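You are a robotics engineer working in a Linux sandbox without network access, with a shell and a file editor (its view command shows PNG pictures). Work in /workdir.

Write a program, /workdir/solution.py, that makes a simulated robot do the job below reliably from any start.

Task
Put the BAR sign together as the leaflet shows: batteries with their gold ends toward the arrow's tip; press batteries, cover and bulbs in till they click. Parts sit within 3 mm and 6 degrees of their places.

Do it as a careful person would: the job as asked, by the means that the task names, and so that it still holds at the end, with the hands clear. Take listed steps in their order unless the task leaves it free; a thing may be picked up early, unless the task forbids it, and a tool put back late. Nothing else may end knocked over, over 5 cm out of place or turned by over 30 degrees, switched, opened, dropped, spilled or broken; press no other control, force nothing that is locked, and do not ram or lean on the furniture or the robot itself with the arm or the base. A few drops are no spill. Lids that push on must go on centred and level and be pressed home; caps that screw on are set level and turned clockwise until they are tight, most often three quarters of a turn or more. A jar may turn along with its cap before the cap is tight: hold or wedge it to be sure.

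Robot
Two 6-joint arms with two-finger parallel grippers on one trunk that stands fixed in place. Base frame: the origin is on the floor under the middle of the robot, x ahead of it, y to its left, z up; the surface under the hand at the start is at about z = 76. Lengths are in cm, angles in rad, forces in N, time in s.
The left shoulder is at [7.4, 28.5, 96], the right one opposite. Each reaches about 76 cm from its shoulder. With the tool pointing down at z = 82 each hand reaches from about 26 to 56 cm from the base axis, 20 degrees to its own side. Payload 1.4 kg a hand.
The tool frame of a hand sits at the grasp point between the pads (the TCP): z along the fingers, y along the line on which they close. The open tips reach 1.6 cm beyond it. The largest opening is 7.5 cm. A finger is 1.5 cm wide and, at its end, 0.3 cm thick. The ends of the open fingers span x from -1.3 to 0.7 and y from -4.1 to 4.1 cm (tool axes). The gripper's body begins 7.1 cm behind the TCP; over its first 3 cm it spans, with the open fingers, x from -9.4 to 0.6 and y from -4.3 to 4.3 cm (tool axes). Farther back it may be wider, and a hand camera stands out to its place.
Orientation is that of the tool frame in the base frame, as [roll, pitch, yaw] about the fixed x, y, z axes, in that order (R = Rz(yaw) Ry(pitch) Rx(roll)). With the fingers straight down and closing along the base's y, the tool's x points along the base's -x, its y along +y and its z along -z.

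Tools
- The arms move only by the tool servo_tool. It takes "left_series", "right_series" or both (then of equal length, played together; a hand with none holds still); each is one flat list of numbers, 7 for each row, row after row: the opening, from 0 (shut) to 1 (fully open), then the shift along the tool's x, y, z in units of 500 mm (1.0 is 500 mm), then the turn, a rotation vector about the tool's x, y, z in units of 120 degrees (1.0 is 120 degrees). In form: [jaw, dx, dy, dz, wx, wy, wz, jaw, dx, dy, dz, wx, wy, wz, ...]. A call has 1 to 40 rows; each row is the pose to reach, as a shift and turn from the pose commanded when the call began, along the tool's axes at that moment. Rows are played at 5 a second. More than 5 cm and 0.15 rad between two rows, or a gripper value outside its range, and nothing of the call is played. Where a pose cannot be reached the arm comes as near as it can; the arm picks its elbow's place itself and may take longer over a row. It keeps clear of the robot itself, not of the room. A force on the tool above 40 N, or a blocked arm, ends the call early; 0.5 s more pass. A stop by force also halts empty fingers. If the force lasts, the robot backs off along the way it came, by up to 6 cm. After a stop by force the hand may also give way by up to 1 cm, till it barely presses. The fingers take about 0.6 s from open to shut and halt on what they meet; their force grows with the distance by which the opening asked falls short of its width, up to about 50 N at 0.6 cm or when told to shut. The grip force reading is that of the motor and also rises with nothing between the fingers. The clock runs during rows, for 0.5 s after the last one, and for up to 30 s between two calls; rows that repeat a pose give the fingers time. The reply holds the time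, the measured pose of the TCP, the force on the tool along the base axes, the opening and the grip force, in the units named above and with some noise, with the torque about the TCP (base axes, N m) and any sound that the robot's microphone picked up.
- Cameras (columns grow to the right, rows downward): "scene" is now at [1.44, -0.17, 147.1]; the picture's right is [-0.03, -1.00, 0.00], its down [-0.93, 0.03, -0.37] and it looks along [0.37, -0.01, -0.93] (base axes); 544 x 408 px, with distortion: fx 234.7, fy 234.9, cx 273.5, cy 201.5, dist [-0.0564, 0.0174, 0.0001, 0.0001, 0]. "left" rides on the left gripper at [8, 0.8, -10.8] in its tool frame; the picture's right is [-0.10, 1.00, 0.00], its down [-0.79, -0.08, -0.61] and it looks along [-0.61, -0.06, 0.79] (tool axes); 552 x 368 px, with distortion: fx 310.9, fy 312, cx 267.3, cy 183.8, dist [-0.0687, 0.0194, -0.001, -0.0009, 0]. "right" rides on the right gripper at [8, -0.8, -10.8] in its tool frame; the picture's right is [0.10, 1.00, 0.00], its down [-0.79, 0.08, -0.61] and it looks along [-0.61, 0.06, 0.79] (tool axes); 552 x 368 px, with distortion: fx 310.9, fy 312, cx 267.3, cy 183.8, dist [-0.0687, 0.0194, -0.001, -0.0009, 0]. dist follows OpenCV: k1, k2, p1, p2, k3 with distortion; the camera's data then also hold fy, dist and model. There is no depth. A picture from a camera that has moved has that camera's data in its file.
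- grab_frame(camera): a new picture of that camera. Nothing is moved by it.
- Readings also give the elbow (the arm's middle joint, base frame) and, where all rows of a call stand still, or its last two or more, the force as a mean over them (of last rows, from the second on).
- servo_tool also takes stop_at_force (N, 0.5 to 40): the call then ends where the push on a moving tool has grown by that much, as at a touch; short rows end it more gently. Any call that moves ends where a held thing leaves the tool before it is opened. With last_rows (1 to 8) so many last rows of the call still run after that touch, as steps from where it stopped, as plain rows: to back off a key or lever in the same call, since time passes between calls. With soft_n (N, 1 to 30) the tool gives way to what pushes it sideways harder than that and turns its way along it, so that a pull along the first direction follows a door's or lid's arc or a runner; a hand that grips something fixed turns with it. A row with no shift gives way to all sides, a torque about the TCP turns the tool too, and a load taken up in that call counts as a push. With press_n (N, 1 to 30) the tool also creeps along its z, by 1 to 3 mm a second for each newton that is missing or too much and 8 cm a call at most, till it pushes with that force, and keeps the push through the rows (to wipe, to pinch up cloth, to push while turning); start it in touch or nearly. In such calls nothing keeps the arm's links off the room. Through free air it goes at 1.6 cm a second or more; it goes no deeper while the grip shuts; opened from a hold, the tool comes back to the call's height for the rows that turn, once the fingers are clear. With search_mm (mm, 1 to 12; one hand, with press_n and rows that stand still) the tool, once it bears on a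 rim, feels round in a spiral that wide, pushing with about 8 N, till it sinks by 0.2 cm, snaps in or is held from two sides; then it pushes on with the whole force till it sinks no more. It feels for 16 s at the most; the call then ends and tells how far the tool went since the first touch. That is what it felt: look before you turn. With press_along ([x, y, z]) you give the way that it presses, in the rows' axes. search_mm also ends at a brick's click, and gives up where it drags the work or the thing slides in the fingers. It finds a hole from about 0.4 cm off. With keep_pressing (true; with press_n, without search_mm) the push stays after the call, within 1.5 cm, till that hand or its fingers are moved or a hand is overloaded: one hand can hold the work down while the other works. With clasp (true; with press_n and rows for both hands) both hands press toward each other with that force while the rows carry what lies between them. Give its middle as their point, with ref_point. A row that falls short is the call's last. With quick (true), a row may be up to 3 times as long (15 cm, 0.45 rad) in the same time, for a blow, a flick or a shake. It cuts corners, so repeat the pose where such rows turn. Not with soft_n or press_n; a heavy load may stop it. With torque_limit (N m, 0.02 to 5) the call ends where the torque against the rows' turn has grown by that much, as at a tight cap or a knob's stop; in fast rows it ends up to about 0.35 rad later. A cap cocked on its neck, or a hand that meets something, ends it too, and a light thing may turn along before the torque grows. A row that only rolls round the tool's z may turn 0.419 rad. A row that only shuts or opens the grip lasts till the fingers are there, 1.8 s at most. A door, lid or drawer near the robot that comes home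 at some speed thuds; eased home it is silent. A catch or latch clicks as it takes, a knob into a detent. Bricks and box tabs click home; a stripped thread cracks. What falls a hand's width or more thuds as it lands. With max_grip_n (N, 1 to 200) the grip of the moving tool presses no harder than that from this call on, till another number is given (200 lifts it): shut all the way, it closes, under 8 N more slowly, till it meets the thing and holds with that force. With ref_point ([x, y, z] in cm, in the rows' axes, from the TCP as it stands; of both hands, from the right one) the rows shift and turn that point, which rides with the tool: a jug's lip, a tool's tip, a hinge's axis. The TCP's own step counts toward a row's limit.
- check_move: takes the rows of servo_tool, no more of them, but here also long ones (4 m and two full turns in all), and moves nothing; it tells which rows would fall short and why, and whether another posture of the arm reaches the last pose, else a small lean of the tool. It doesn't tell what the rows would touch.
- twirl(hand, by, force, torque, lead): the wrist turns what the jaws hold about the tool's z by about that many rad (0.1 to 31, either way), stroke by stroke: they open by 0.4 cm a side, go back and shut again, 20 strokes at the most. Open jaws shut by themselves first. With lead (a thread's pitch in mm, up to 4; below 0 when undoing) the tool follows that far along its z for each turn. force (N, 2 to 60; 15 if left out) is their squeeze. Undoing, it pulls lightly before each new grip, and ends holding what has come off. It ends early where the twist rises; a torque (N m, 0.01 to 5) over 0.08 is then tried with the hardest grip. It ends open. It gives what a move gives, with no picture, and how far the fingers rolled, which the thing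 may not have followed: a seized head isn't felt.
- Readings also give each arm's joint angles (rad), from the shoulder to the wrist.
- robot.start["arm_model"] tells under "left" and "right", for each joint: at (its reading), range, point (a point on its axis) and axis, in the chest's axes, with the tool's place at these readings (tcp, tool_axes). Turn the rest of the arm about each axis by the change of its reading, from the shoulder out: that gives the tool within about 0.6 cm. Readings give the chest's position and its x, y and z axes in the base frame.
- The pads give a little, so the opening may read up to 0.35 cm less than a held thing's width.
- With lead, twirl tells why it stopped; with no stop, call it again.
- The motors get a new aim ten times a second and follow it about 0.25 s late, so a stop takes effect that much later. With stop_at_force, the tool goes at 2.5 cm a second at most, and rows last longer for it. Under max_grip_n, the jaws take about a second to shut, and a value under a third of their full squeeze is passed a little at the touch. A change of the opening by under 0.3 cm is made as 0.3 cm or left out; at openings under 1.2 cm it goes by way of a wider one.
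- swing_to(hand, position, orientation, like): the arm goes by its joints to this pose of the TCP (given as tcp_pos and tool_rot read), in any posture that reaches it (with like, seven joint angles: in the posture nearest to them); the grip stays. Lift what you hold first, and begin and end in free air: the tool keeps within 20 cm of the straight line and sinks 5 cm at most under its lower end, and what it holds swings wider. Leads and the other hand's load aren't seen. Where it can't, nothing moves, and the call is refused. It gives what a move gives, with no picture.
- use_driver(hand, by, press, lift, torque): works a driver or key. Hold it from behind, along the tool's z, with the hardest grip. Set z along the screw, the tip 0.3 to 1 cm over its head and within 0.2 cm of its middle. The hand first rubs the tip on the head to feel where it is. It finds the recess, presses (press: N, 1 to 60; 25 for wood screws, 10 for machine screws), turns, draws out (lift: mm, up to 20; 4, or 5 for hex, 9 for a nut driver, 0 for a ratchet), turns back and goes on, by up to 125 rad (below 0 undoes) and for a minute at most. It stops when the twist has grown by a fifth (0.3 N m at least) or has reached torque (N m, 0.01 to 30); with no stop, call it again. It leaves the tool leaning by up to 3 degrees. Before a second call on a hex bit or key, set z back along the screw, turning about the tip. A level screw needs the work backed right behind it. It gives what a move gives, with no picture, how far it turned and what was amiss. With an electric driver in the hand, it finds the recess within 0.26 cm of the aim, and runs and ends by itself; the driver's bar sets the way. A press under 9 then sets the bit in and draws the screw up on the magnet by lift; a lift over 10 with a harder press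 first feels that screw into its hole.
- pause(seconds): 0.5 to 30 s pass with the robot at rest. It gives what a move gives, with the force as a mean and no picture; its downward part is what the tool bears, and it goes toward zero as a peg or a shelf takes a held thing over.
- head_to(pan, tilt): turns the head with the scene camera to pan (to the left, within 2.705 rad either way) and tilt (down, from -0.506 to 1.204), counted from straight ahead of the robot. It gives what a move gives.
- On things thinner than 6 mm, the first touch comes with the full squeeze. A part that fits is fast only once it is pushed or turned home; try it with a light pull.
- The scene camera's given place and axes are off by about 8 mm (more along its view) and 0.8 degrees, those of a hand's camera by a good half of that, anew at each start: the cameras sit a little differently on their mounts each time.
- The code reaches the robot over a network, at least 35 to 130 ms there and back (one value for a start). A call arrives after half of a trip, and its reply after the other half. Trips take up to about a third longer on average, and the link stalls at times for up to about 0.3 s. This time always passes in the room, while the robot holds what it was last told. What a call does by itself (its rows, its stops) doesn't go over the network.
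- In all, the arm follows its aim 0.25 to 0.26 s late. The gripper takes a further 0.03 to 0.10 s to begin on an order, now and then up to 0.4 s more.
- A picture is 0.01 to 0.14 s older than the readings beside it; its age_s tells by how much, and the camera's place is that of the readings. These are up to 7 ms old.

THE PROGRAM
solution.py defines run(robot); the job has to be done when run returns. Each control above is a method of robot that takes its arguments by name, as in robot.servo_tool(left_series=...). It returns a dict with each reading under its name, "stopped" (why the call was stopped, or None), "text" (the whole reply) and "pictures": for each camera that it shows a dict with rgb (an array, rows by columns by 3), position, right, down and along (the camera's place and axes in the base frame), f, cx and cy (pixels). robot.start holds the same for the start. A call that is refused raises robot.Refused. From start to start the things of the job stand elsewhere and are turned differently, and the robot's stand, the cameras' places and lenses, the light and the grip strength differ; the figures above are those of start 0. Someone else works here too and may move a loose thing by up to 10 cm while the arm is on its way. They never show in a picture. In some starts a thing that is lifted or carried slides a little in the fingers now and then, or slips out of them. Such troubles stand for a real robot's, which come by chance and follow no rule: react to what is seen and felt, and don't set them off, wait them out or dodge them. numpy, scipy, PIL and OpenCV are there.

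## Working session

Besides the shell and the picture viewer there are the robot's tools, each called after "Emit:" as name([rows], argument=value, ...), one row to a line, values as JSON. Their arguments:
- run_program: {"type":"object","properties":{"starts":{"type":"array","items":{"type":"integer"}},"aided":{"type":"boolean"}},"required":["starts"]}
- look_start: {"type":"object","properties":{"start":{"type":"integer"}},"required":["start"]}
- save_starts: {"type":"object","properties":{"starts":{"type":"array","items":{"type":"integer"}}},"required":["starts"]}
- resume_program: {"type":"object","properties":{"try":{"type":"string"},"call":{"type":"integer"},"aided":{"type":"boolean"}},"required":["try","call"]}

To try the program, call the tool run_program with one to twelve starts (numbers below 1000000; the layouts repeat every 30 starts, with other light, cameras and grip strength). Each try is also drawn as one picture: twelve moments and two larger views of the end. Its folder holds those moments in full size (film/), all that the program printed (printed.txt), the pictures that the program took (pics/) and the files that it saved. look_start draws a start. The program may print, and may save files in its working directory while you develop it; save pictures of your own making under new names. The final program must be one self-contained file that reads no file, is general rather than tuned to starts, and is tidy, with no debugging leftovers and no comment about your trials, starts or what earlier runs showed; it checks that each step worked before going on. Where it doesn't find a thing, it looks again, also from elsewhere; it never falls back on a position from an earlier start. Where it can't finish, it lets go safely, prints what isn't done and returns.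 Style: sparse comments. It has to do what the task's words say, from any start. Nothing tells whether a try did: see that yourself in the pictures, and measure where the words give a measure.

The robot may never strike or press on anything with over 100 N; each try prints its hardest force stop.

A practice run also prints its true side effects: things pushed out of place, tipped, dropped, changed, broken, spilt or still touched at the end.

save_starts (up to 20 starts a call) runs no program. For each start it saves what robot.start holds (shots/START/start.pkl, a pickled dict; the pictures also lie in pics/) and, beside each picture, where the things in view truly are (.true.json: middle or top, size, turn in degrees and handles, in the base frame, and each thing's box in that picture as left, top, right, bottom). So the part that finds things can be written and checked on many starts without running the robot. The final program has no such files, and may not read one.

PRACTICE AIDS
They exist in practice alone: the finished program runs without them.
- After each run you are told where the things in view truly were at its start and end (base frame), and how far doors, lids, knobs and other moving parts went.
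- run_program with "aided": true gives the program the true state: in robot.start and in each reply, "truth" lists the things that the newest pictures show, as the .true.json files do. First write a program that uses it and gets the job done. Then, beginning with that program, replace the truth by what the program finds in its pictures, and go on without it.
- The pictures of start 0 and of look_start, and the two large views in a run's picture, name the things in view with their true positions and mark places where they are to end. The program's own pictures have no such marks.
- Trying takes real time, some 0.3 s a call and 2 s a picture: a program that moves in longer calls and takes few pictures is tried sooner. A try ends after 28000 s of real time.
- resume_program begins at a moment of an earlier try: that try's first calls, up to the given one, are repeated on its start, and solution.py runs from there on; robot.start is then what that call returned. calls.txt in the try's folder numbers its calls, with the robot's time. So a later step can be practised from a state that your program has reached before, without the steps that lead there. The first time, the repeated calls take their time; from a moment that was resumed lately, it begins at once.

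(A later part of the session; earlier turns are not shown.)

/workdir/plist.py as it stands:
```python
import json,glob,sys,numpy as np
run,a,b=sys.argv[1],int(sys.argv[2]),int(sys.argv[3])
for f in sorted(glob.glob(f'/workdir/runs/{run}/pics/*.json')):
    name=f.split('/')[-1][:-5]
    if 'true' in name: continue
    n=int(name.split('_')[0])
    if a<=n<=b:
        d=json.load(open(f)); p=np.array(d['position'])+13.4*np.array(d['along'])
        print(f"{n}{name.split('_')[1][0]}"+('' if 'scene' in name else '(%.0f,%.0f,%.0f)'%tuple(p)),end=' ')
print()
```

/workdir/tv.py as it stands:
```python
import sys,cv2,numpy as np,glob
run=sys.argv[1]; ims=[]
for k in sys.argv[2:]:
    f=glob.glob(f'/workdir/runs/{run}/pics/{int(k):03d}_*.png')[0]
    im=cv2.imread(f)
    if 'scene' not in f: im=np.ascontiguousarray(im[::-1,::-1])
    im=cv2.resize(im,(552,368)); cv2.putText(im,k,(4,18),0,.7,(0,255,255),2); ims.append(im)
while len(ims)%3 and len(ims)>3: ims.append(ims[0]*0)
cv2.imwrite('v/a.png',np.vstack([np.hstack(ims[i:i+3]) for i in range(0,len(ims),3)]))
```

```bash
cd /workdir && wc -l src/* && sed -n 1,330p src/h_job.py
```

```text
   130 src/a_geometry.py
   324 src/b_pictures.py
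    50 src/c_hand.py
   380 src/d_kit.py
   266 src/e_arm.py
   209 src/f_room.py
   175 src/g_plan.py
   457 src/h_job.py
  1991 total
# ---------------------------------------------------------------- the job

class Job(Planner):
    """While a part is held, grip is its pose in the tool's frame."""
    arm = part = grip = anchors = width = place = None

    def prepare(self):
        for arm in self.arms:
            arm.measure_mount()
        pic = self.find_board()
        self.find_sign(pic)
        self.survey(pic)
        for arm in self.arms:
            if not (self.calibrate(arm) or self.calibrate(arm)):
                raise Trouble(f'the {arm.side} hand does not see the sign')

    # -------- finding parts

    def sightings(self, part, pic):
        homes = self.board.pose @ part.homes
        homes = homes[self.vacant(part, pic, homes)]
        for _, T in search(pic, part, homes, (0, 0, 0, 0.3, 0.3, 0), 8):
            yield homes[norm(homes[:, :3, 3] - T[:3, 3]).argmin()]
        yield from (T for _, T in self.hunt(part, pic))

    def survey(self, pic):
        for part in self.parts[::-1]:
            if part.pose is None:
                part.pose = next(self.sightings(part, pic), None)

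    def view(self, place, back, side=1):
        """A picture of a place from the nearer hand. Far out, the hand rolls so that its camera still looks from above."""
        for arm in sorted(self.arms, key=lambda arm: norm(arm.base - place)):
            way, roll = heading(place - arm.base), side * arm.outward * 1.3
            turns = [hand_turn(way, tilt * DEG, roll * (tilt > 25)) for tilt in range(10, 56, 5)]
            goal = arm.first_reached([pose(place, turn) @ pose(-back * Z) for turn in turns])
            if goal is not None:
                self.use(arm)
                arm.travel(goal, self.boxes())
                return arm.picture()
        return None

    def adopt(self, part, fit):
        part.sure = bool(fit)
        if fit:
            part.pose = part.tidy(fit.pose)
            part.lost, part.mirages = part.fallen, ()
        return part.sure

    def spot(self, part, pic, within):
        return self.adopt(part, self.fit_part(part, pic, part.pose, within))

    def inspect(self, part):
        pictures = ((self.view(part.pose[:3, 3], back, side), within) for back, side, within in ((10, 1, 3.5), (15, -1, 8)))
        fits = (self.fit_part(part, pic, part.pose, within) for pic, within in pictures if pic)
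        return self.adopt(part, best_fit(filter(None, fits), 0.66, 14, 0.85))

    def locate(self, part):
        """Makes sure of a part's pose; looks for it all over the table if it is not where it was."""
        if part.sure or part.pose is not None and self.inspect(part):
            return
        part.pose = None
        places = list(self.sightings(part, self.scene()))[:4]
        for part.pose in places:
            if self.inspect(part):
                return
        part.pose, part.lost, part.mirages = None, True, (*part.mirages[-2:], places)
        raise Trouble(f'the {part.name} is not in sight')

    def review(self):
        """Looks over the table and the sign for things that are no longer where they were."""
        pic = self.scene()
        self.find_sign(pic)
        covered = any(part.fitted and part.name == 'cover' for part in self.parts)
        for part in self.parts:
            part.sure = False
            if part.pose is None or covered and part.name == 'battery':
                continue
            if climb(pic, part, part.pose, np.array([0, 0, 0.05, 0.5, 0.5, 0.1]) * (0.3 if part.fitted else 1))[0] < 0.55:
                part.pose = part.seat = None
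        self.survey(pic)

    # -------- taking and holding

    def hover(self, part, arm, tool, opening):
        """Sees the part from above a tool pose, and moves that pose along with it."""
        self.use(arm)
        self.shunned += (tool,)
        arm.travel(shifted(tool, HOVER), self.boxes(), opening)
        before = part.pose
        if not self.spot(part, arm.picture(), 1.5):
            raise Trouble(f'the {part.name} is not where it was')
        self.shunned = self.shunned[:-1]
        now = min((part.pose @ twin for twin in part.twins), key=lambda T: norm(between(before, T)))
        return (now @ inv(before) if isinstance(part, Slab) else pose(now[:3, 3] - before[:3, 3])) @ tool

    def approach(self, part, arm, hold, tool):
        """Hovers over the part until the hand is in line with it; changes the hold if the planned one turns out poor."""
        for _ in range(4):
            aimed, moved = tool, self.hover(part, arm, tool, min(hold[1] + part.room, FULL))
            swerves = [norm(between(moved, part.pose @ twin @ hold[0])[:3]) for twin in part.twins]
            (cost,), (tool,) = self.grasps(arm, part, [hold], self.boxes(part), swerves)
            if cost > 12:
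                ways = [way for way in self.pickups(part) if way[1] is arm]
                if not ways:
                    return None, None
                _, _, hold, tool = min(ways, key=lambda way: way[0] + 3 * norm(between(moved, way[3]) * (6, 6, 6, 1, 1, 1)))
            if norm(between(aimed, tool) * (6, 6, 6, 1, 1, 1)) < 1:
                break
        return hold, tool

    def descend(self, arm, tool, up=Z):
        """Goes down to a tool pose. A leaning hand that rubs on something eases back a little."""
        self.shunned += (tool,)
        arm.straight(*(shifted(tool, height * up) for height in (2.8, 0.5, 0.25, 0)), step=0.8)
        high = arm.tool[2, 3] - tool[2, 3]
        if high > 0.15:
            arm.straight(shifted(tool, -min(high, 0.4) * Z - 0.5 * (high > 0.45) * tool[:3, 2] * (1, 1, 0)))
        if arm.tool[2, 3] > tool[2, 3] + 0.45:
            raise Trouble('a finger met something')

    def take(self, part, arm, hold, tool):
        """Picks the part up; False if, seen from close by, it offers no grip."""
        hold, tool = self.approach(part, arm, hold, tool)
        if hold is None:
            return False
        self.descend(arm, tool, self.way_in(part, arm, tool))
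        seen = inv(arm.tool) @ part.pose
        arm.grip(0)
        if not 0.7 * hold[1] < arm.width < hold[1] + 0.8:
            raise Trouble(f'the {part.name} was missed')
        self.arm, self.part, self.width, part.sure, arm.heard = arm, part, arm.width, False, ''
        self.grip = part.pinched(seen)
        self.anchors = [self.grip]
        arm.load = apply(self.grip, part.hull)
        arm.rise(3.5)
        self.fit_held(arm.picture(), pose(self.grip[:3, 3], seen[:3, :3]))
        self.anchors, self.shunned = [self.grip], self.shunned[:-1]
        return True

    def holding(self):
        return self.part is not None and self.arm.width > 0.6 * self.width

    def fit_held(self, pic, *others, low=False):
        """Measures how the part sits in the fingers. The anchors, grips trusted before, fill in what the picture can't tell."""
        arm, part, tool = self.arm, self.part, self.arm.tool
        if not self.holding():
            raise Trouble(f'the {part.name} slipped out')
        screens = self.screens(part) + carried(self.sign.pose, self.sign.frames)
        blind = low and isinstance(part, Bulb)  # the socket's outlines would be taken for the stem's

        def fits(grips, play):
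            for grip, reaches in itertools.product(grips, ([4, 3, 2, 2], [10, 7, 4, 3, 2, 2])):
                fit = Fit(pic, tool @ grip, part.globe if blind else part.edges, play, reaches, screens, tool @ pose(grip[:3, 3]))
                fit.grip = part.unspun(inv(tool) @ fit.pose, self.grip)
                if blind:
                    fit.grip[:3, :3] = self.grip[:3, :3]
                fit.slip = min(norm(between(anchor, fit.grip) * (2, 2, 2, 1, 1, 1)) for anchor in self.anchors)
                fit.score -= 8 * fit.slip
                if clearance(PADS, carried(fit.grip, part.solid)).min() < 0:
                    yield fit

        known = [*self.anchors, *others, *(self.anchors[0] @ roll for roll in part.rolls if not blind)]
        fit = best_fit(fits(known, part.play * (1 if others else 0.5)), 0.66, 10, 0.8)
        if not fit or fit.slip > 0.4:
            steps = grid([0], np.arange(-3, 4) * 0.15, [0], np.arange(-3, 4) * 0.4, [0], np.arange(-3, 4) * 0.4)
            middle = pose(self.grip[:3, 3])
            poses = tool @ middle @ np.array([motion(d) for d in steps]) @ inv(middle) @ self.grip
            grips = [inv(tool) @ T for _, T in search(pic, part, poses, [0.06] * 3 + [0.2] * 3, 4, 0.5)]
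            fit = best_fit(fits(known + grips, part.play * 1.3), 0.55, 0)
        if fit and fit.count >= 10:
            self.grip, self.width = fit.grip, arm.width
            self.anchors = [fit.grip] * int(fit.slip > (0.4 if low else 0.2)) + self.anchors
        part.pose = tool @ self.grip
        arm.load = apply(self.grip, part.hull)
        return fit

    def carry(self, place):
        self.part.pose = None
        self.arm.travel(place @ inv(self.grip), self.boxes())

    def glide(self, place, *heights, step=2.5):
        self.arm.straight(*(shifted(place, height * Z) @ inv(self.grip) for height in heights), step=step)

    def drop_grip(self):
        self.part.pose, self.arm.load = self.arm.tool @ self.grip, np.zeros((0, 3))
        self.arm = self.part = self.grip = None

    def release(self):
        arm = self.arm
        arm.push(-Z)
        arm.grip(self.width + self.part.room / 2)
        self.drop_grip()
        arm.rise(4)
        arm.grip(FULL)
        return arm.picture()

    def set_down(self, seat=None):
        """Puts the held part where it can best be taken to its seat from, or else aside; at worst, leaning as it is held."""
        arm, part = self.arm, self.part
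        if not self.sign.sure:
            self.find_sign(self.scene())
        part.pose = arm.tool @ self.grip
        choices = part.stances, part.lying([pose(R=part.pose[:3, :3])])
        for stances, lift, aside in itertools.product(choices, (0, 0.35, 0.8), (seat is None, seat is not None)):
            stops = self.stops(part, stances, aside)
            cost, tools = self.set_downs(arm, part, shifted(stops, lift * Z), (inv(self.grip), self.width))
            if len(stops) and cost.min() < NEVER:
                break
        else:
            raise Trouble(f'there is no place for the {part.name}')
        place = tools[(cost if seat is None else cost + self.onward(part, seat, stops)).argmin()] @ self.grip
        righting = not part.ready
        self.carry(shifted(place, 2 * Z))
        if not righting:  # on edge, a slab's shaded face misleads the camera
            self.fit_held(arm.picture())
        self.glide(place, 1.2, -0.35, step=0.25)
        self.spot(part, self.release(), 2.0)

    # -------- making room

    def turn(self, part):
        """Nudges a slab that lies too far out to be gripped as it is turned."""
        arm = min(self.arms, key=lambda arm: norm(arm.base - part.pose[:3, 3]))
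        tool, shift = self.nudge(arm, part) if isinstance(part, Slab) and abs(part.pose[2, 2]) > 0.7 else (None, None)
        if tool is None:
            return False
        tool = self.hover(part, arm, tool, 0)
        self.descend(arm, tool)
        part.sure = False
        arm.straight(shifted(tool, shift), step=0.25)
        arm.straight(shifted(tool, 0.6 * shift))
        arm.rise(4)
        self.shunned = self.shunned[:-1]
        return True

    def free(self, part, *freeing):
        """Makes a part easier to grip by setting aside what is in the way, or by turning it."""
        blockers = [other for other in self.blockers(part) if other not in freeing]
        if not blockers and self.turn(part):
            return
        apart = {other: norm(other.pose[:3, 3] - part.pose[:3, 3])
                 for other in self.loose if other.pose is not None and other not in (part, *freeing)}
        for other in blockers or [other for other in sorted(apart, key=apart.get) if apart[other] < 15]:
            self.locate(other)
            ways = self.pickups(other)
            if ways and self.take(other, *ways[0][1:]):
                return self.set_down()
            return self.free(other, part, *freeing)
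        raise Trouble(f'the {part.name} cannot be gripped')

    # -------- seating

    def suited(self, seat):
        """The cost of seating the part as it is held, and the seat turned to suit that grip."""
        (cost,), (tool,) = self.seatings(self.arm, self.part, seat, [(inv(self.grip), self.width)])
        return cost, inv(self.sign.pose) @ tool @ self.grip

    def observe(self, seat, low=True):
        """Looks at the held part and the sign in one picture; returns the part's offset from the seat."""
        pic = self.arm.picture()
        self.fit_held(pic, low=low)
        fit = self.fit_target(self.sign, self.arm, pic)
        if not fit and not low:
            fit = self.fit_target(self.sign, self.arm, pic, rough=True)
            self.sign.sure = bool(fit)
            if not fit:
                raise Trouble('the sign is not where it was')
        if fit:
            self.move_sign(fit.pose)
            self.place = fit.pose @ seat
        return self.part.pose[:3, 3] - self.place[:3, 3]

    def poise(self, seat):
        """Holds the part well above its seat, where its grip is seen best. Returns the seat, turned anew after a slip."""
        for _ in range(3):
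            before = self.grip
            self.carry(shifted(self.sign.pose @ seat, HOVER))
            self.observe(seat, low=False)
            if norm(between(before, self.grip)[:3]) < 4 * DEG:
                return seat
            cost, seat = self.suited(seat)
            if cost > NEVER / 2:
                break
        raise Trouble(f'the {self.part.name} has turned in the fingers')

    def line_up(self, seat, aside):
        """Brings the held part to just over its seat, looking after each move."""
        for _ in range(4):
            rough = norm((self.part.pose - self.place)[:2, 3]) > 0.6
            self.glide(shifted(self.place, aside), self.part.entry + 1.6, self.part.entry + (1.3 if rough else 0.6))
            if norm((self.observe(seat) - aside)[:2]) < 0.27 and not rough:
                break

    def regrip(self, lift):
        """Lets the held part settle where it is, and takes it a little higher up."""
        arm = self.arm
        for _ in range(2):
            arm.push(-Z)
        arm.grip(self.width + 0.5)
        arm.straight(shifted(arm.tool, lift * Z))
        arm.grip(0)

    def press(self):
        """Presses the held part harder and harder, and anew in case the fingertips bore the push; tells whether it clicked."""
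        arm = self.arm
        for lift in (0, 0.3, 0.1):
            if lift:
                self.regrip(lift)
            for force in range(9, 34, 6):
                arm.push(-force * Z)
                if arm.clicked:
                    return True
                if arm.astray or arm.force[2] > 26 + 20 * lift:
                    break
        return False

    def insert(self, seat):
        """Lowers the held part into its seat. The camera judges distance least well, so further tries vary that."""
        arm, part = self.arm, self.part
        for attempt, vary in enumerate(part.blur * np.array([0, 0, -1, 1, 0, -1.7, 1.7, 0])):
            seat = self.poise(seat)
            aside = vary * unit((part.pose - arm.tool @ arm.mount)[:3, 3] * (1, 1, 0))
            self.line_up(seat, aside)
            self.glide(shifted(self.place, aside), part.entry + 0.35, part.entry + 0.05, part.entry - 0.3)
            arm.push(-4 * Z, arm.aim)
            off = self.observe(seat)
            inside = off[2] < part.caught + 0.03 * attempt and norm(off[:2]) < 0.6
            if arm.clicked or inside and (not part.clicks or self.press()):
                return
```

```bash
cd /workdir && sed -n 330,460p src/h_job.py; cat src/g_plan.py
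```

```text
                return
            arm.push(-Z)
            arm.rise(0.4)
            if arm.clicked:  # a part can slide home as the push comes off; lifting on would take the sign along
                return
            arm.rise(HOVER[2] - off[2] - 0.4)
            if inside:
                break
        raise Trouble(f'the {part.name} does not go in')

    def seated(self, part, seat, arm, pic):
        """Whether the picture shows the part in its seat; None if it can't tell."""
        sign = self.fit_target(self.sign, arm, pic)
        place = (sign.pose if sign else self.sign.pose) @ seat
        screens = self.screens(part) + carried(self.sign.pose, self.sign.frames)
        fits = (Fit(pic, place, part.edges, part.spread, reaches, screens) for reaches in ([4, 3, 2, 2], [12, 8, 5, 3, 2]))
        fit = best_fit(fits, 0.6, 20, 0.85)
        if not fit:
            return None
        off = between(place, fit.pose)
        return norm(off[3:]) < 0.4 and norm(off[:3]) < 4.5 * DEG

    def advance(self, name, seat):
        """Brings a part one step nearer to its seat; tells whether it is there."""
        place = (self.sign.pose @ seat)[:3, 3]

        def effort(part):
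            return NEVER if part.pose is None else norm(part.pose[:3, 3] - place) + 4 * part.pose[0, 3] - 60 * part.sure

        choices = sorted((part for part in self.loose if part.name == name), key=effort)
        for part in choices[:2]:
            self.locate(part)
            for other in self.loose:
                if not (other.sure or other.pose is None or len(other.homes)) and norm(other.pose[:2, 3] - part.pose[:2, 3]) < 18:
                    self.inspect(other)
            way = self.plan(part, seat)
            if way:
                break
        else:
            self.free(choices[0])
            return False
        _, arm, hold, tool, direct = way
        planned = tuple(self.seatings(arm, part, seat, [hold])[1]) if direct else ()
        if not self.take(part, arm, hold, tool):
            return False
        cost, seat = self.suited(seat)
        self.shunned += planned
        if cost > (NEVER / 2 if direct else part.relay) or not part.ready:
            self.set_down(seat)
            return False
        try:
            self.insert(seat)
        except SETBACKS:
            if not arm.clicked:
                raise
        pic = self.release()
        part.pose = self.sign.pose @ seat
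        if part.clicks or self.seated(part, seat, arm, pic):
            part.seat, self.shunned = seat, ()
        return part.fitted

    def empty_hands(self, name=None, seat=None):
        """Gets the hands up and empty after a step that failed. A part of the given name is kept near its seat."""
        for arm in self.arms:
            arm.regain()
            if arm is self.arm and not self.holding():
                self.part.lost = True
                self.drop_grip()
            if arm is not self.arm and arm.opening == 0:
                arm.grip(arm.width + 1 if arm.width > 0.5 else 0)
            if arm.gaps(arm.tool[None], self.boxes(self.part), arm.width)[0] < 2:
                arm.rise(3)
        if self.part:
            self.set_down(seat if self.part.name == name else None)

    def install(self, name, seat):
        upset = False
        for _ in range(18):
            try:
                if upset:
                    self.empty_hands(name, seat)
                    self.review()
                upset = False
                if self.advance(name, seat):
                    return
            except SETBACKS as trouble:
                print(f'Trying again: {trouble}.')
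                upset = True
        raise Trouble(f'the {name} is not in its place')

    def unfilled(self, seats):
        filled = [part.seat for part in self.parts if part.fitted]
        return [(name, seat) for name, seat in seats if not any(norm((other - seat)[:3, 3]) < 0.7 for other in filled)]

    def assemble(self):
        """Follows the leaflet, and looks the sign over before the cover hides the batteries and again at the end."""
        self.prepare()
        for seats in (SEATS[:2], SEATS):
            for _ in range(3):
                for name, seat in self.unfilled(seats):
                    self.install(name, seat)
                self.review()
                if not self.unfilled(seats):
                    break

    def withdraw(self):
        """Leaves the hands empty and clear; a part that can't be taken anywhere is lowered where it is."""
        for attempt in range(4):
            try:
                if self.holding() and attempt > 1:
                    hull = apply(self.arm.tool, self.arm.load)
                    self.arm.straight(shifted(self.arm.tool, Z * (self.ground(self.part)(hull) - hull[:, 2]).max()))
                    self.release()
                self.empty_hands()
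                return self.use(None)
            except SETBACKS as trouble:
                print(f'While withdrawing: {trouble}.')


def run(robot):
    job = Job(robot)
    try:
        job.assemble()
    except (*SETBACKS, robot.Refused) as trouble:
        print(f'Giving up: {trouble}.')
    job.withdraw()
    missing = [part.name for part in job.loose]
    print('Not done: ' + ', '.join(missing) if missing else 'The sign is assembled.')
# ---------------------------------------------------------------- choosing grips

NEVER, HOVER = 1e3, 3.5 * Z


class Planner(Room):
    """Chooses arms, holds and stopping places. Costs are sums of small risks; NEVER marks what cannot be done."""
    shunned = ()

    def costs(self, arm, tools, openings, boxes, spare):
        """The cost of standing at each tool pose, from the arm's stretch and the hand's nearness to the boxes."""
        shape, tools = tools.shape[:-2], tools.reshape(-1, 4, 4)
        openings, cost = np.broadcast_to(openings, shape).ravel(), np.full(len(tools), NEVER)
        wrists = tools[:, :3, 3] - 20 * tools[:, :3, 2]
        live = np.flatnonzero((norm((wrists - arm.base)[:, :2]) < 57) & (tools[:, 2, 2] < -0.3))
        if len(live):
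            margin = arm.inverse(shifted(tools[live], HOVER))[1]
            live, margin = live[margin > spare], margin[margin > spare]
            cost[live] = 20 * np.maximum(0.55 - margin, 0) ** 2 + 6 * np.exp(-margin / 0.06)
        for opening in np.unique(openings[live]):
            mine, balls = live[openings[live] == opening], hand_points(opening)
            P = balls[:, :3] @ tools[mine, :3, :3].transpose(0, 2, 1) + tools[mine, None, :3, 3]
            radius = np.broadcast_to(balls[:, 3] + 0.5 * (balls[:, 3] > 0), P.shape[:2])
            owner = np.broadcast_to(np.arange(len(mine))[:, None], P.shape[:2])
            P, radius, owner = P.reshape(-1, 3), radius.ravel(), owner.ravel()
            order = np.argsort(P[:, 2] - radius)
            P, radius, owner = P[order], radius[order], owner[order]
            bottom = P[:, 2] - radius
            for B, half in boxes:
                low = np.searchsorted(bottom, B[2, 3] + np.abs(B[2, :3]) @ half + 1)
                gaps, near = np.full(len(mine), 9.0), clearance(P[:low], [(B, half)], 4.2) - radius[:low]
                np.minimum.at(gaps, owner[:low][near < 1], near[near < 1])
                cost[mine] += np.where(gaps > 0.04, 5 * np.exp(-np.maximum(gaps, 0) / 0.2), NEVER)
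        for failed in self.shunned:
            cost += 5 * np.exp(-np.square((tools - failed)[:, :3] * (4, 4, 4, 0.7)).sum((1, 2)))
        return cost.reshape(shape)

    def least(self, arm, places, turns, extra, holds, room, boxes, spare=0.015):
        """For each place and hold, the least cost over the turns of the part, and the tool pose that gives it."""
        tools = places[:, None, None] @ np.array(turns)[None, None] @ np.array([hold[0] for hold in holds])[None, :, None]
        openings = np.minimum(np.round(np.array([[hold[1] + room] for hold in holds]) * 4) / 4, FULL)
        cost = self.costs(arm, tools, openings, boxes, spare) + extra
        best = cost.argmin(2)
        i, j = np.indices(best.shape)
        return cost[i, j, best], tools[i, j, best]

    def grasps(self, arm, part, holds, boxes, extra=0):
        """Cost and tool pose of picking the part up, for each hold. If it seems to lie too low, so does all around it."""
        lowest = min(apply(part.pose, part.hull), key=lambda point: point[2])
        sunk = self.ground(*self.loose)(lowest) - lowest[2]
        boxes = carried(pose(-sunk * Z), boxes) if 0 < sunk < 0.7 else boxes
        extra = part.awkwardness(part.twins) + extra
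        cost, tools = self.least(arm, part.pose[None], part.twins, extra, holds, part.room, boxes)
        return cost[0], tools[0]

    def way_in(self, part, arm, tool):
        """The way down to a grip: upright in the fingers' plane or, where that grazes something, slanting from behind."""
        upright = Z - tool[2, 1] * tool[:3, 1]
        slanting = 0.4 * upright + 0.6 * tool[:3, 2] / tool[2, 2]
        gaps = [arm.gaps(np.array([shifted(tool, height * way) for height in (1, 2, 3)]), self.boxes(part), arm.width).min()
                for way in (upright, slanting)]
        return slanting if gaps[0] < min(0.9, gaps[1] - 0.3) else upright

    def seatings(self, arm, part, seat, holds):
        """Cost and tool pose of putting the part in its seat, for each hold. A hold not yet taken needs more margin."""
        room, spare = (0.1, 0.06) if len(arm.load) else (0.6, 0.14)
        places = np.array([shifted(self.sign.pose @ seat, short * Z) for short in part.shortfalls])
        cost, tools = self.least(arm, places, part.twins, part.awkwardness(part.twins), holds, room, self.boxes(part), spare)
        cost += (bend(tools[..., :3, 2], -Z) / (28 * DEG)) ** 4 + 28 * part.shortfalls[:, None]
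        tools[..., 2, 3] -= part.shortfalls[:, None]
        return cost.min(0), tools[cost.argmin(0), np.arange(len(holds))]

    def stops(self, part, stances, aside=False):
        """Free, level places where the part can be set down, in each stance: between the arms, or aside."""
        columns = np.arange(18, 43, 4) if aside else np.arange(-16, 13, 4)
        places = apply(self.board.pose, grid(columns, (-31, -26, -21, -10, -5), [0]))
        ground, ring = self.ground(part), grid(*[np.linspace(-1, 1, 9) * (norm(part.half[:2]) + 1.2)] * 2, [0])
        under = ground(places[:, None] + ring)
        places[:, 2] = under.max(1)
        places = places[(np.ptp(under, axis=1) < 0.05) & (under.max(1) < TABLE + BOARD_HEIGHT + 0.1) & (places[:, 0] > 32)]
        return np.array([shifted(stance, p) for p in places for stance in stances]).reshape(-1, 4, 4)

    def onward(self, part, seat, stops):
        """What it costs to pick the part up at each stop and seat it. Handing it on once more is the last resort."""
        total, holds, boxes = np.full(len(stops), NEVER), part.holds, self.boxes(part)
        detour = 20 + 5 * len(self.shunned)
        turns = [twin for twin in part.twins if twin[2, 2] > 0.9999]
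        for arm in self.arms:
            cost = self.seatings(arm, part, seat, holds)[0] + [hold[2] for hold in holds]
            best = [i for i in np.argsort(cost)[:4] if cost[i] < NEVER]
            if best:
                picking = self.least(arm, stops, turns, 0, [holds[i] for i in best], part.room, boxes)[0]
                total = np.minimum(total, (picking + cost[best]).min(1))
            if part.fallen:
                slope = max(hold[0][2, 2] for hold in holds)
                righting = [hold for hold in holds if hold[0][2, 2] > slope - 0.01]
                total = np.minimum(total, detour + self.least(arm, stops, turns, 0, righting, part.room, boxes)[0].min(1))
        return np.minimum(total, detour + 5 + 0.2 * norm(stops[:, :2, 3] - (38, 0)) + 20 * (1 - stops[:, 2, 2]))

    def set_downs(self, arm, part, stops, hold):
        """Cost and tool pose of setting the part down at each stop. It may be let go leaning, but little on its edge."""
        places = stops[:, None] @ np.array([pose(R=rot(hold[0][:3, 1] * lean)) for lean in part.leans])
        lowest = (places[:, :, 2, :3] @ part.hull.T).min(2)
        places[:, :, 2, 3] += lowest[:, :1] - lowest
        turns = [twin for twin in part.twins if twin[2, 2] > 0.9999]
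        cost, tools = self.least(arm, places.reshape(-1, 4, 4), turns, 0, [hold], part.room, self.boxes(part))
        toppling = np.outer(np.abs(stops[:, 2, 2]) < 0.5, np.abs(part.leans) > 0.25)
        cost = cost.reshape(toppling.shape) + 30 * np.square(part.leans) + NEVER * toppling
        return cost.min(1), tools.reshape(places.shape)[np.arange(len(stops)), cost.argmin(1)]

    def pickups(self, part, *ignored):
        """Ways to pick the part up, as (cost, arm, hold, tool pose), cheapest first."""
        holds, boxes, ways = part.holds + part.skewed, self.boxes(part, *ignored), []
        for arm in self.arms:
            grasps = zip(holds, *self.grasps(arm, part, holds, boxes))
            ways += [(cost + hold[2], arm, hold, tool) for hold, cost, tool in grasps if cost < NEVER]
        return sorted(ways, key=lambda way: way[0])

    def plan(self, part, seat):
        """The best way to pick the part up, followed by whether it is then seated or only handed on."""
        pickups, stops, ways, sides = self.pickups(part), self.stops(part, part.stances), [], {}
        for arm in self.arms:
            mine = [way for way in pickups if way[1] is arm][:600]
            if mine and part.ready:
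                seating = self.seatings(arm, part, seat, [way[2] for way in mine])[0]
                ways += [(way[0] + cost, *way[1:], True) for way, cost in zip(mine, seating)]
        if pickups and len(stops) and min((way[0] for way in ways), default=NEVER) > part.relay:
            onward = self.onward(part, seat, stops)
            for way in pickups:
                closing, pointing = way[2][0][:3, 1:3].T
                sides.setdefault((way[1], *np.round(closing / 1.5), *np.round(3 * pointing * part.fallen)), []).append(way)
            ways += [(cost + part.relay + (self.set_downs(arm, part, stops, hold)[0] + onward).min(), arm, hold, tool, False)
                     for side in sides.values() for cost, arm, hold, tool in side[:2]]
        best = min(ways, key=lambda way: way[0], default=None)
        return best if best and best[0] < NEVER else None

    def blockers(self, part):
        """The fewest loose parts that keep the hand from a good grip on this one."""
        others = [other for other in self.loose if other is not part and other.pose is not None]
        choices = []
        for cost, arm, hold, tool in self.pickups(part, *others)[:150]:
            opening = min(hold[1] + part.room, FULL)
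            near = [other for other in others if arm.gaps(tool[None], carried(other.pose, other.solid), opening)[0] < 0.8]
            choices.append((cost + 3 * len(near), near))
        return min(choices, key=lambda choice: choice[0], default=(0, []))[1]

    @staticmethod
    def stretch(arm, T):
        """How hard a slab is to reach at this pose: its distance, and more if it does not face the arm."""
        out = T[:3, 3] - arm.base
        return norm(out[:2]) + 3 * abs((heading(T[:3, 0]) - heading(out) + np.pi / 4) % (np.pi / 2) - np.pi / 4)

    def nudge(self, arm, part):
        """A sideways push that turns and draws a slab toward the arm: the shut hand's pose before it, and its shift."""
        centre, out, options = part.pose[:3, 3], unit((part.pose[:3, 3] - arm.base) * (1, 1, 0)), []
        hands = grid(heading(out) + np.arange(-2, 3) * 0.26, (0.35, 0.55, 0.75, 0.9, 1.05), (-np.pi / 2, 0, np.pi / 2), (1, 1.5))
        for side, end, veer in itertools.product(range(4), (-1, -0.5, 0, 0.5, 1), (-0.45, 0, 0.45)):
            face = part.pose @ level((0, 0, 0), side * np.pi / 2)
            spot = apply(face, (-part.half[side % 2], end * (part.half[1 - side % 2] - 1.0), 0))
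            inward = unit(face[:3, 0] * (1, 1, 0))
            push, lever = 1.8 * rot(Z * veer) @ inward, np.cross(Z, spot - centre) / 2.7
            slide = np.linalg.solve(np.eye(3) + np.outer(lever, lever), push)
            after = pose(centre + slide, rot(Z * (lever @ slide) / 2.7) @ part.pose[:3, :3])
            gain = self.stretch(arm, part.pose) - self.stretch(arm, after) - max(slide @ out, 0)
            for way, tilt, roll, gap in hands if gain > 0.15 else []:
                turn = hand_turn(way, tilt, roll)
                start = pose(spot - gap * inward - turn @ (0.2, 0, 1.3), turn)
                options.append((start, push + (gap - 0.45) * inward, tilt ** 2 + gap - 8 * gain))
        if not options:
            return None, None
        starts, shifts, cost = (np.array(column) for column in zip(*options))
        ends = np.array([shifted(T, shift) for T, shift in zip(starts, shifts)])
        cost += self.costs(arm, starts, 0, self.boxes(), 0.05) + self.costs(arm, ends, 0, self.boxes(part), 0.05)
        return (starts[cost.argmin()], shifts[cost.argmin()]) if cost.min() < NEVER / 2 else (None, None)
```

```bash
cd /workdir && python3 plist.py 076_start166 275 303; python3 tv.py 076_start166 289 291 299 303 309 311 313 320 324 && cp v/a.png v/s166.png
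```

```text
275l(60,15,85) 279r(46,-28,91) 281r(48,-28,86) 287s 289r(47,-27,92) 291r(48,-28,86) 299s 301r(46,-34,91) 303r(48,-34,86) 
```

View /workdir/v/s166.png

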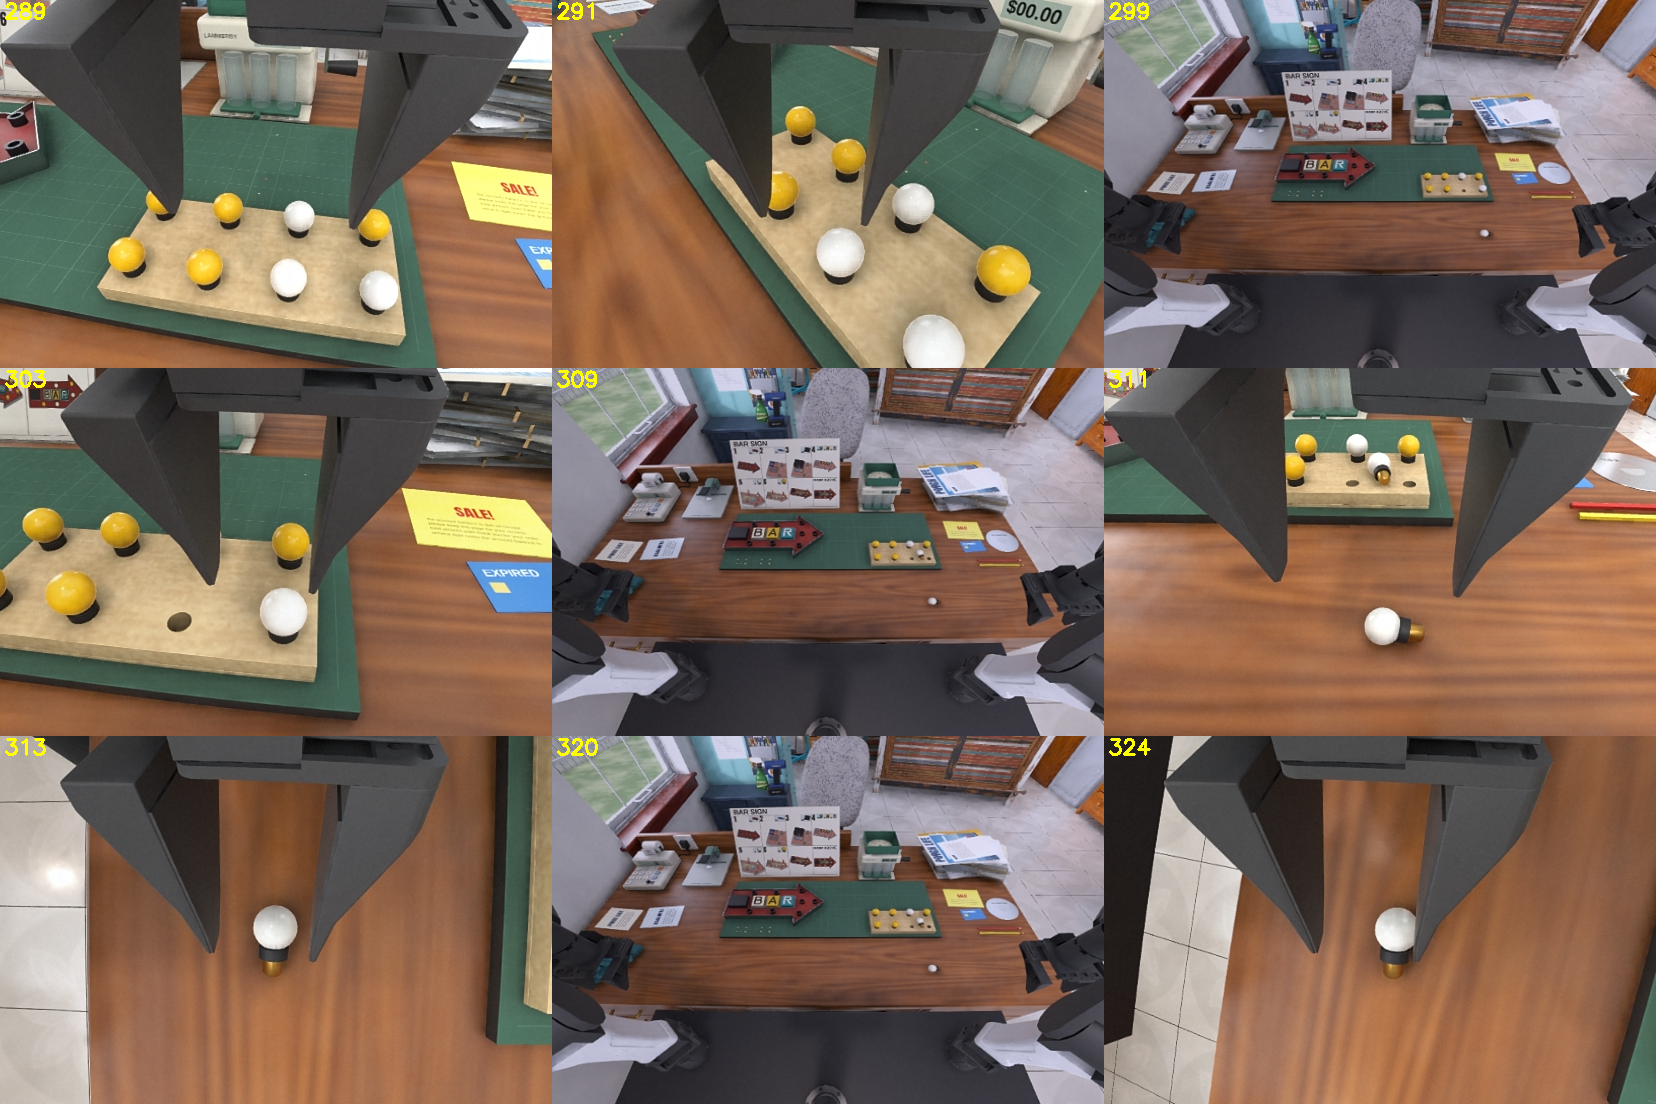

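```bash
cd /workdir && python3 tv.py 076_start168 107 109 112 121 125 144 && cp v/a.png v/s168.png; cat dev.py; cat x.py; cat xr.py
```

```text
import pickle, sys, os, glob, time
np.set_printoptions(precision=2, suppress=True, linewidth=200)
class Spy:
    def __init__(s, robot, first=0):
        s.r, s.start, s.Refused, s.log, s.n, s.truth, s.loud, s.t = robot, robot.start, robot.Refused, [], first, robot.start.get('truth') or [], False, 0
    def __getattr__(s, name):
        f = getattr(s.r, name)
        def call(**kw):
            s.n += 1
            o = f(**kw)
            s.last = o; s.t = o.get('t', s.t)
            s.log.append((s.n, name, kw, {k: v for k, v in o.items() if k not in ('pictures', 'truth')}))
            if o.get('truth'): s.truth = o['truth']
            if name == 'grab_frame' and kw['camera'] == 'scene': PICS.append((s.n, 'scene', np.eye(4), 0, JOB[0].eye if JOB and JOB[0].eye is not None else np.eye(4), o))
            if name != 'grab_frame' and (s.loud or o.get('stopped') or o.get('heard')):
                side = 'left' if 'left_series' in kw or kw.get('hand') == 'left' else 'right'
                print('   ', s.n, name[:5], side[0], len(kw.get(side + '_series', [])) // 7, {k: v for k, v in kw.items() if 'series' not in k and k not in ('like', 'position', 'orientation', 'press_along')} or '', np.array(o[side + '_tcp_pos']), 'F', np.array(o[side + '_contact_force']), 'w', o[side + '_width'], (o.get('stopped') or '').replace('; the commanded pose is now the measured one', ' [reset]'), o.get('heard') or '')
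            return o
        return call
    def dump(s): pickle.dump(s.log, open('log.pkl', 'wb'))
    def find(s, part):
        name = {'battery': 'battery', 'cover': 'battery cover'}.get(part.name) or (part.colour + (' letter tile' if 'tile' in part.name else ' globe bulb'))
        T = [t for t in s.truth if t['name'] == name and 'centre' in t]
        if part.pose is not None: T.sort(key=lambda t: norm(np.array(t['centre']) - part.pose[:3, 3]))
        return T[0] if T else None
PICS, JOB = [], []
def brief(t): return '' if t is None else f"T{t['centre']} y{t['yaw']:.0f} t{t['tilt']}"
def rel(A, T):
    d = between(A, T); return f'{d[3:]} {np.round(d[:3] / DEG, 1)}'
def show(T): return 'None' if T is None else f'{T[:3, 3]} y{heading(T[:3, 0]) / DEG:.0f} t{slant(T) / DEG:.0f}'
def tl(T): return f'{np.arccos(-T[2, 2]) / DEG:.0f}'
def save(name, obj): pickle.dump(obj, open(name + '.pkl', 'wb'))
def fs(f): return 'nofit' if not f else f'{f.count}/{f.share:.2f}'
_picture = Arm.picture
def _spy_picture(a, *args, **kw):
    pic = _picture(a, *args, **kw)
    if isinstance(a.robot, Spy):
        PICS.append((a.robot.n, a.side, a.tool, a.width, pic.place, a.robot.last))
        if JOB: STATES[a.robot.n] = pickle.dumps(state(JOB[0]))
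    return pic
Arm.picture = _spy_picture
STATES = {}
def state(job):
    things = job.parts + [job.board, job.sign]
    def plain(v): return ('@arm', job.arms.index(v)) if isinstance(v, Arm) else ('@thing', things.index(v)) if isinstance(v, (Part, Board, Sign)) else v
    return dict(arms=[{k: v for k, v in a.__dict__.items() if k not in ('robot', 'reply', 'partner')} for a in job.arms],
                things=[{k: plain(v) for k, v in t.__dict__.items() if k not in ('marks', 'holds', 'skewed', 'twisted', 'flanks', 'solid', 'fittings', 'floors', 'frames', 'parts')} for t in things],
                job={k: plain(v) for k, v in job.__dict__.items() if k not in ('robot', 'arms', 'parts', 'board', 'sign')})
def revive(robot, st, cls=None):
    import types
    job = (cls or Dev)(types.SimpleNamespace(start=pickle.load(open('/workdir/shots/0/start.pkl', 'rb')))); job.robot = robot
    things = job.parts + [job.board, job.sign]
    def rich(v): return (job.arms if v[0] == '@arm' else things)[v[1]] if isinstance(v, tuple) and len(v) == 2 and isinstance(v[0], str) and v[0][:1] == '@' else v
    for a, d in zip(job.arms, st['arms']): a.__dict__.update(d); a.robot = robot
    for t, d in zip(things, st['things']): t.__dict__.update({k: rich(v) for k, v in d.items()})
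    job.__dict__.update({k: rich(v) for k, v in st['job'].items()})
    if 'anchor' in job.__dict__: job.anchors = [job.anchor]
    return job
def resume(r, run, call):
    job = revive(r, pickle.loads(pickle.load(open(f'/workdir/runs/{run}/states.pkl', 'rb'))[call])); r.n = call; JOB[:] = [job]
    return job
class Dev(Job):
    def say(s, *a): print(getattr(s.robot, 'n', ''), *a)
    def tr(s, part): return brief(s.robot.find(part)) if isinstance(s.robot, Spy) else ''
    def survey(s, pic):
        new = [p for p in s.parts if p.pose is None]; first = len(new) == 14
        super().survey(pic)
        s.say('board', show(s.board.pose), 'sign', show(s.sign.pose))
        for p in s.loose:
            if p in new and (not first or not len(p.homes) or p.pose is None): print('   ', p.name, show(p.pose), s.tr(p))
    def calibrate(s, arm):
        ok = super().calibrate(arm); s.say('calibrated', arm.side, len(arm.sightings)); return ok
    def fit_part(s, part, pic, near, within=3.0):
        f = super().fit_part(part, pic, near, within); s.say(' spot', part.name, fs(f), show(f.pose) if f else '', s.tr(part)); return f
    def plan(s, part, seat, *a, **k):
        w = super().plan(part, seat, *a, **k)
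        s.say(' plan', part.name, w and f'{w[0]:.1f} {w[1].side} tilt {tl(w[3])} span {w[2][1]:.1f} direct {w[4]}'); return w
    def advance(s, name, seat):
        STATES[s.robot.n] = pickle.dumps(state(s))
        s.say('ADVANCE', name, seat[:2, 3], 't', round(s.robot.t), 'real', round(time.time() - T0)); return super().advance(name, seat)
    def fit_held(s, pic, *o, **k):
        g = s.grip; f = super().fit_held(pic, *o, **k); s.heldnote = f'held {fs(f)} d{rel(pose(g[:3, 3]), pose(s.grip[:3, 3], s.grip[:3, :3] @ g[:3, :3].T))} w{s.arm.width}'
        if sys._getframe(1).f_code.co_name != 'observe': s.say(' ', s.heldnote, 'at', s.grip[:3, 3])
        return f
    def fit_target(s, *a, **k):
        f = super().fit_target(*a, **k); s.targetnote = fs(f); return f
    def observe(s, seat, **k):
        off = super().observe(seat, **k)
        s.say('  obs', off, np.round(rotvec((s.part.pose @ inv(s.place))[:3, :3]) / DEG, 1), 'sign', s.targetnote, s.heldnote, s.tr(s.part)); return off
    def press(s):
        ok = super().press(); s.say('  pressed', ok); return ok
    def set_down(s, seat=None):
        s.say(' set down', 'aside' * (seat is None)); return super().set_down(seat)
    def turn(s, part):
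        s.say(' TURN', part.name); return super().turn(part)
    def free(s, part, *a):
        s.say(' FREE', part.name); return super().free(part, *a)
    def seated(s, part, *a):
        ok = super().seated(part, *a); s.say('  seated', ok, s.tr(part)); return ok
    def review(s):
        s.say(' REVIEW'); was = [p for p in s.parts if p.fitted]; super().review()
        pic = Picture(PICS[-1][5]['pictures']['scene']); pic.place = s.eye; STATES[s.robot.n] = pickle.dumps(state(s))
        s.say('AUDIT', np.array([climb(pic, p, p.pose, (0, 0, .015, .15, .15, .03))[0] if p.fitted else -1 for p in was]))
    def descend(s, arm, tool, *a):
        try: return super().descend(arm, tool, *a)
        finally: s.say('  landed', (arm.tool - tool)[:3, 3])
_run = run
def run(robot):
    global T0
    T0 = time.time()
    spy = Spy(robot)
    out, sys.stdout = sys.stdout, open('out.txt', 'w', buffering=1)
    try: main(spy)
    except Exception:
        import traceback; traceback.print_exc(file=sys.stdout); print('EXC', traceback.format_exc()[-200:], file=out)
    finally: spy.dump(); save('pics', PICS); save('states', STATES); sys.stdout = out
def fresh(r):
    job = Dev(r); JOB[:] = [job]; return job
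def main(r):
    global Job
    def Job(robot):
        job = Dev(robot); JOB[:] = [job]; return job
    _run(r)
def main(r):
    job = resume(r, 'Q056_start59', 507)
    for arm in job.arms:
        arm.note(r.start); arm.astray = True; arm.opening = FULL; arm.regain()
    job.install(*SEATS[-1]); job.review(); job.withdraw()
```

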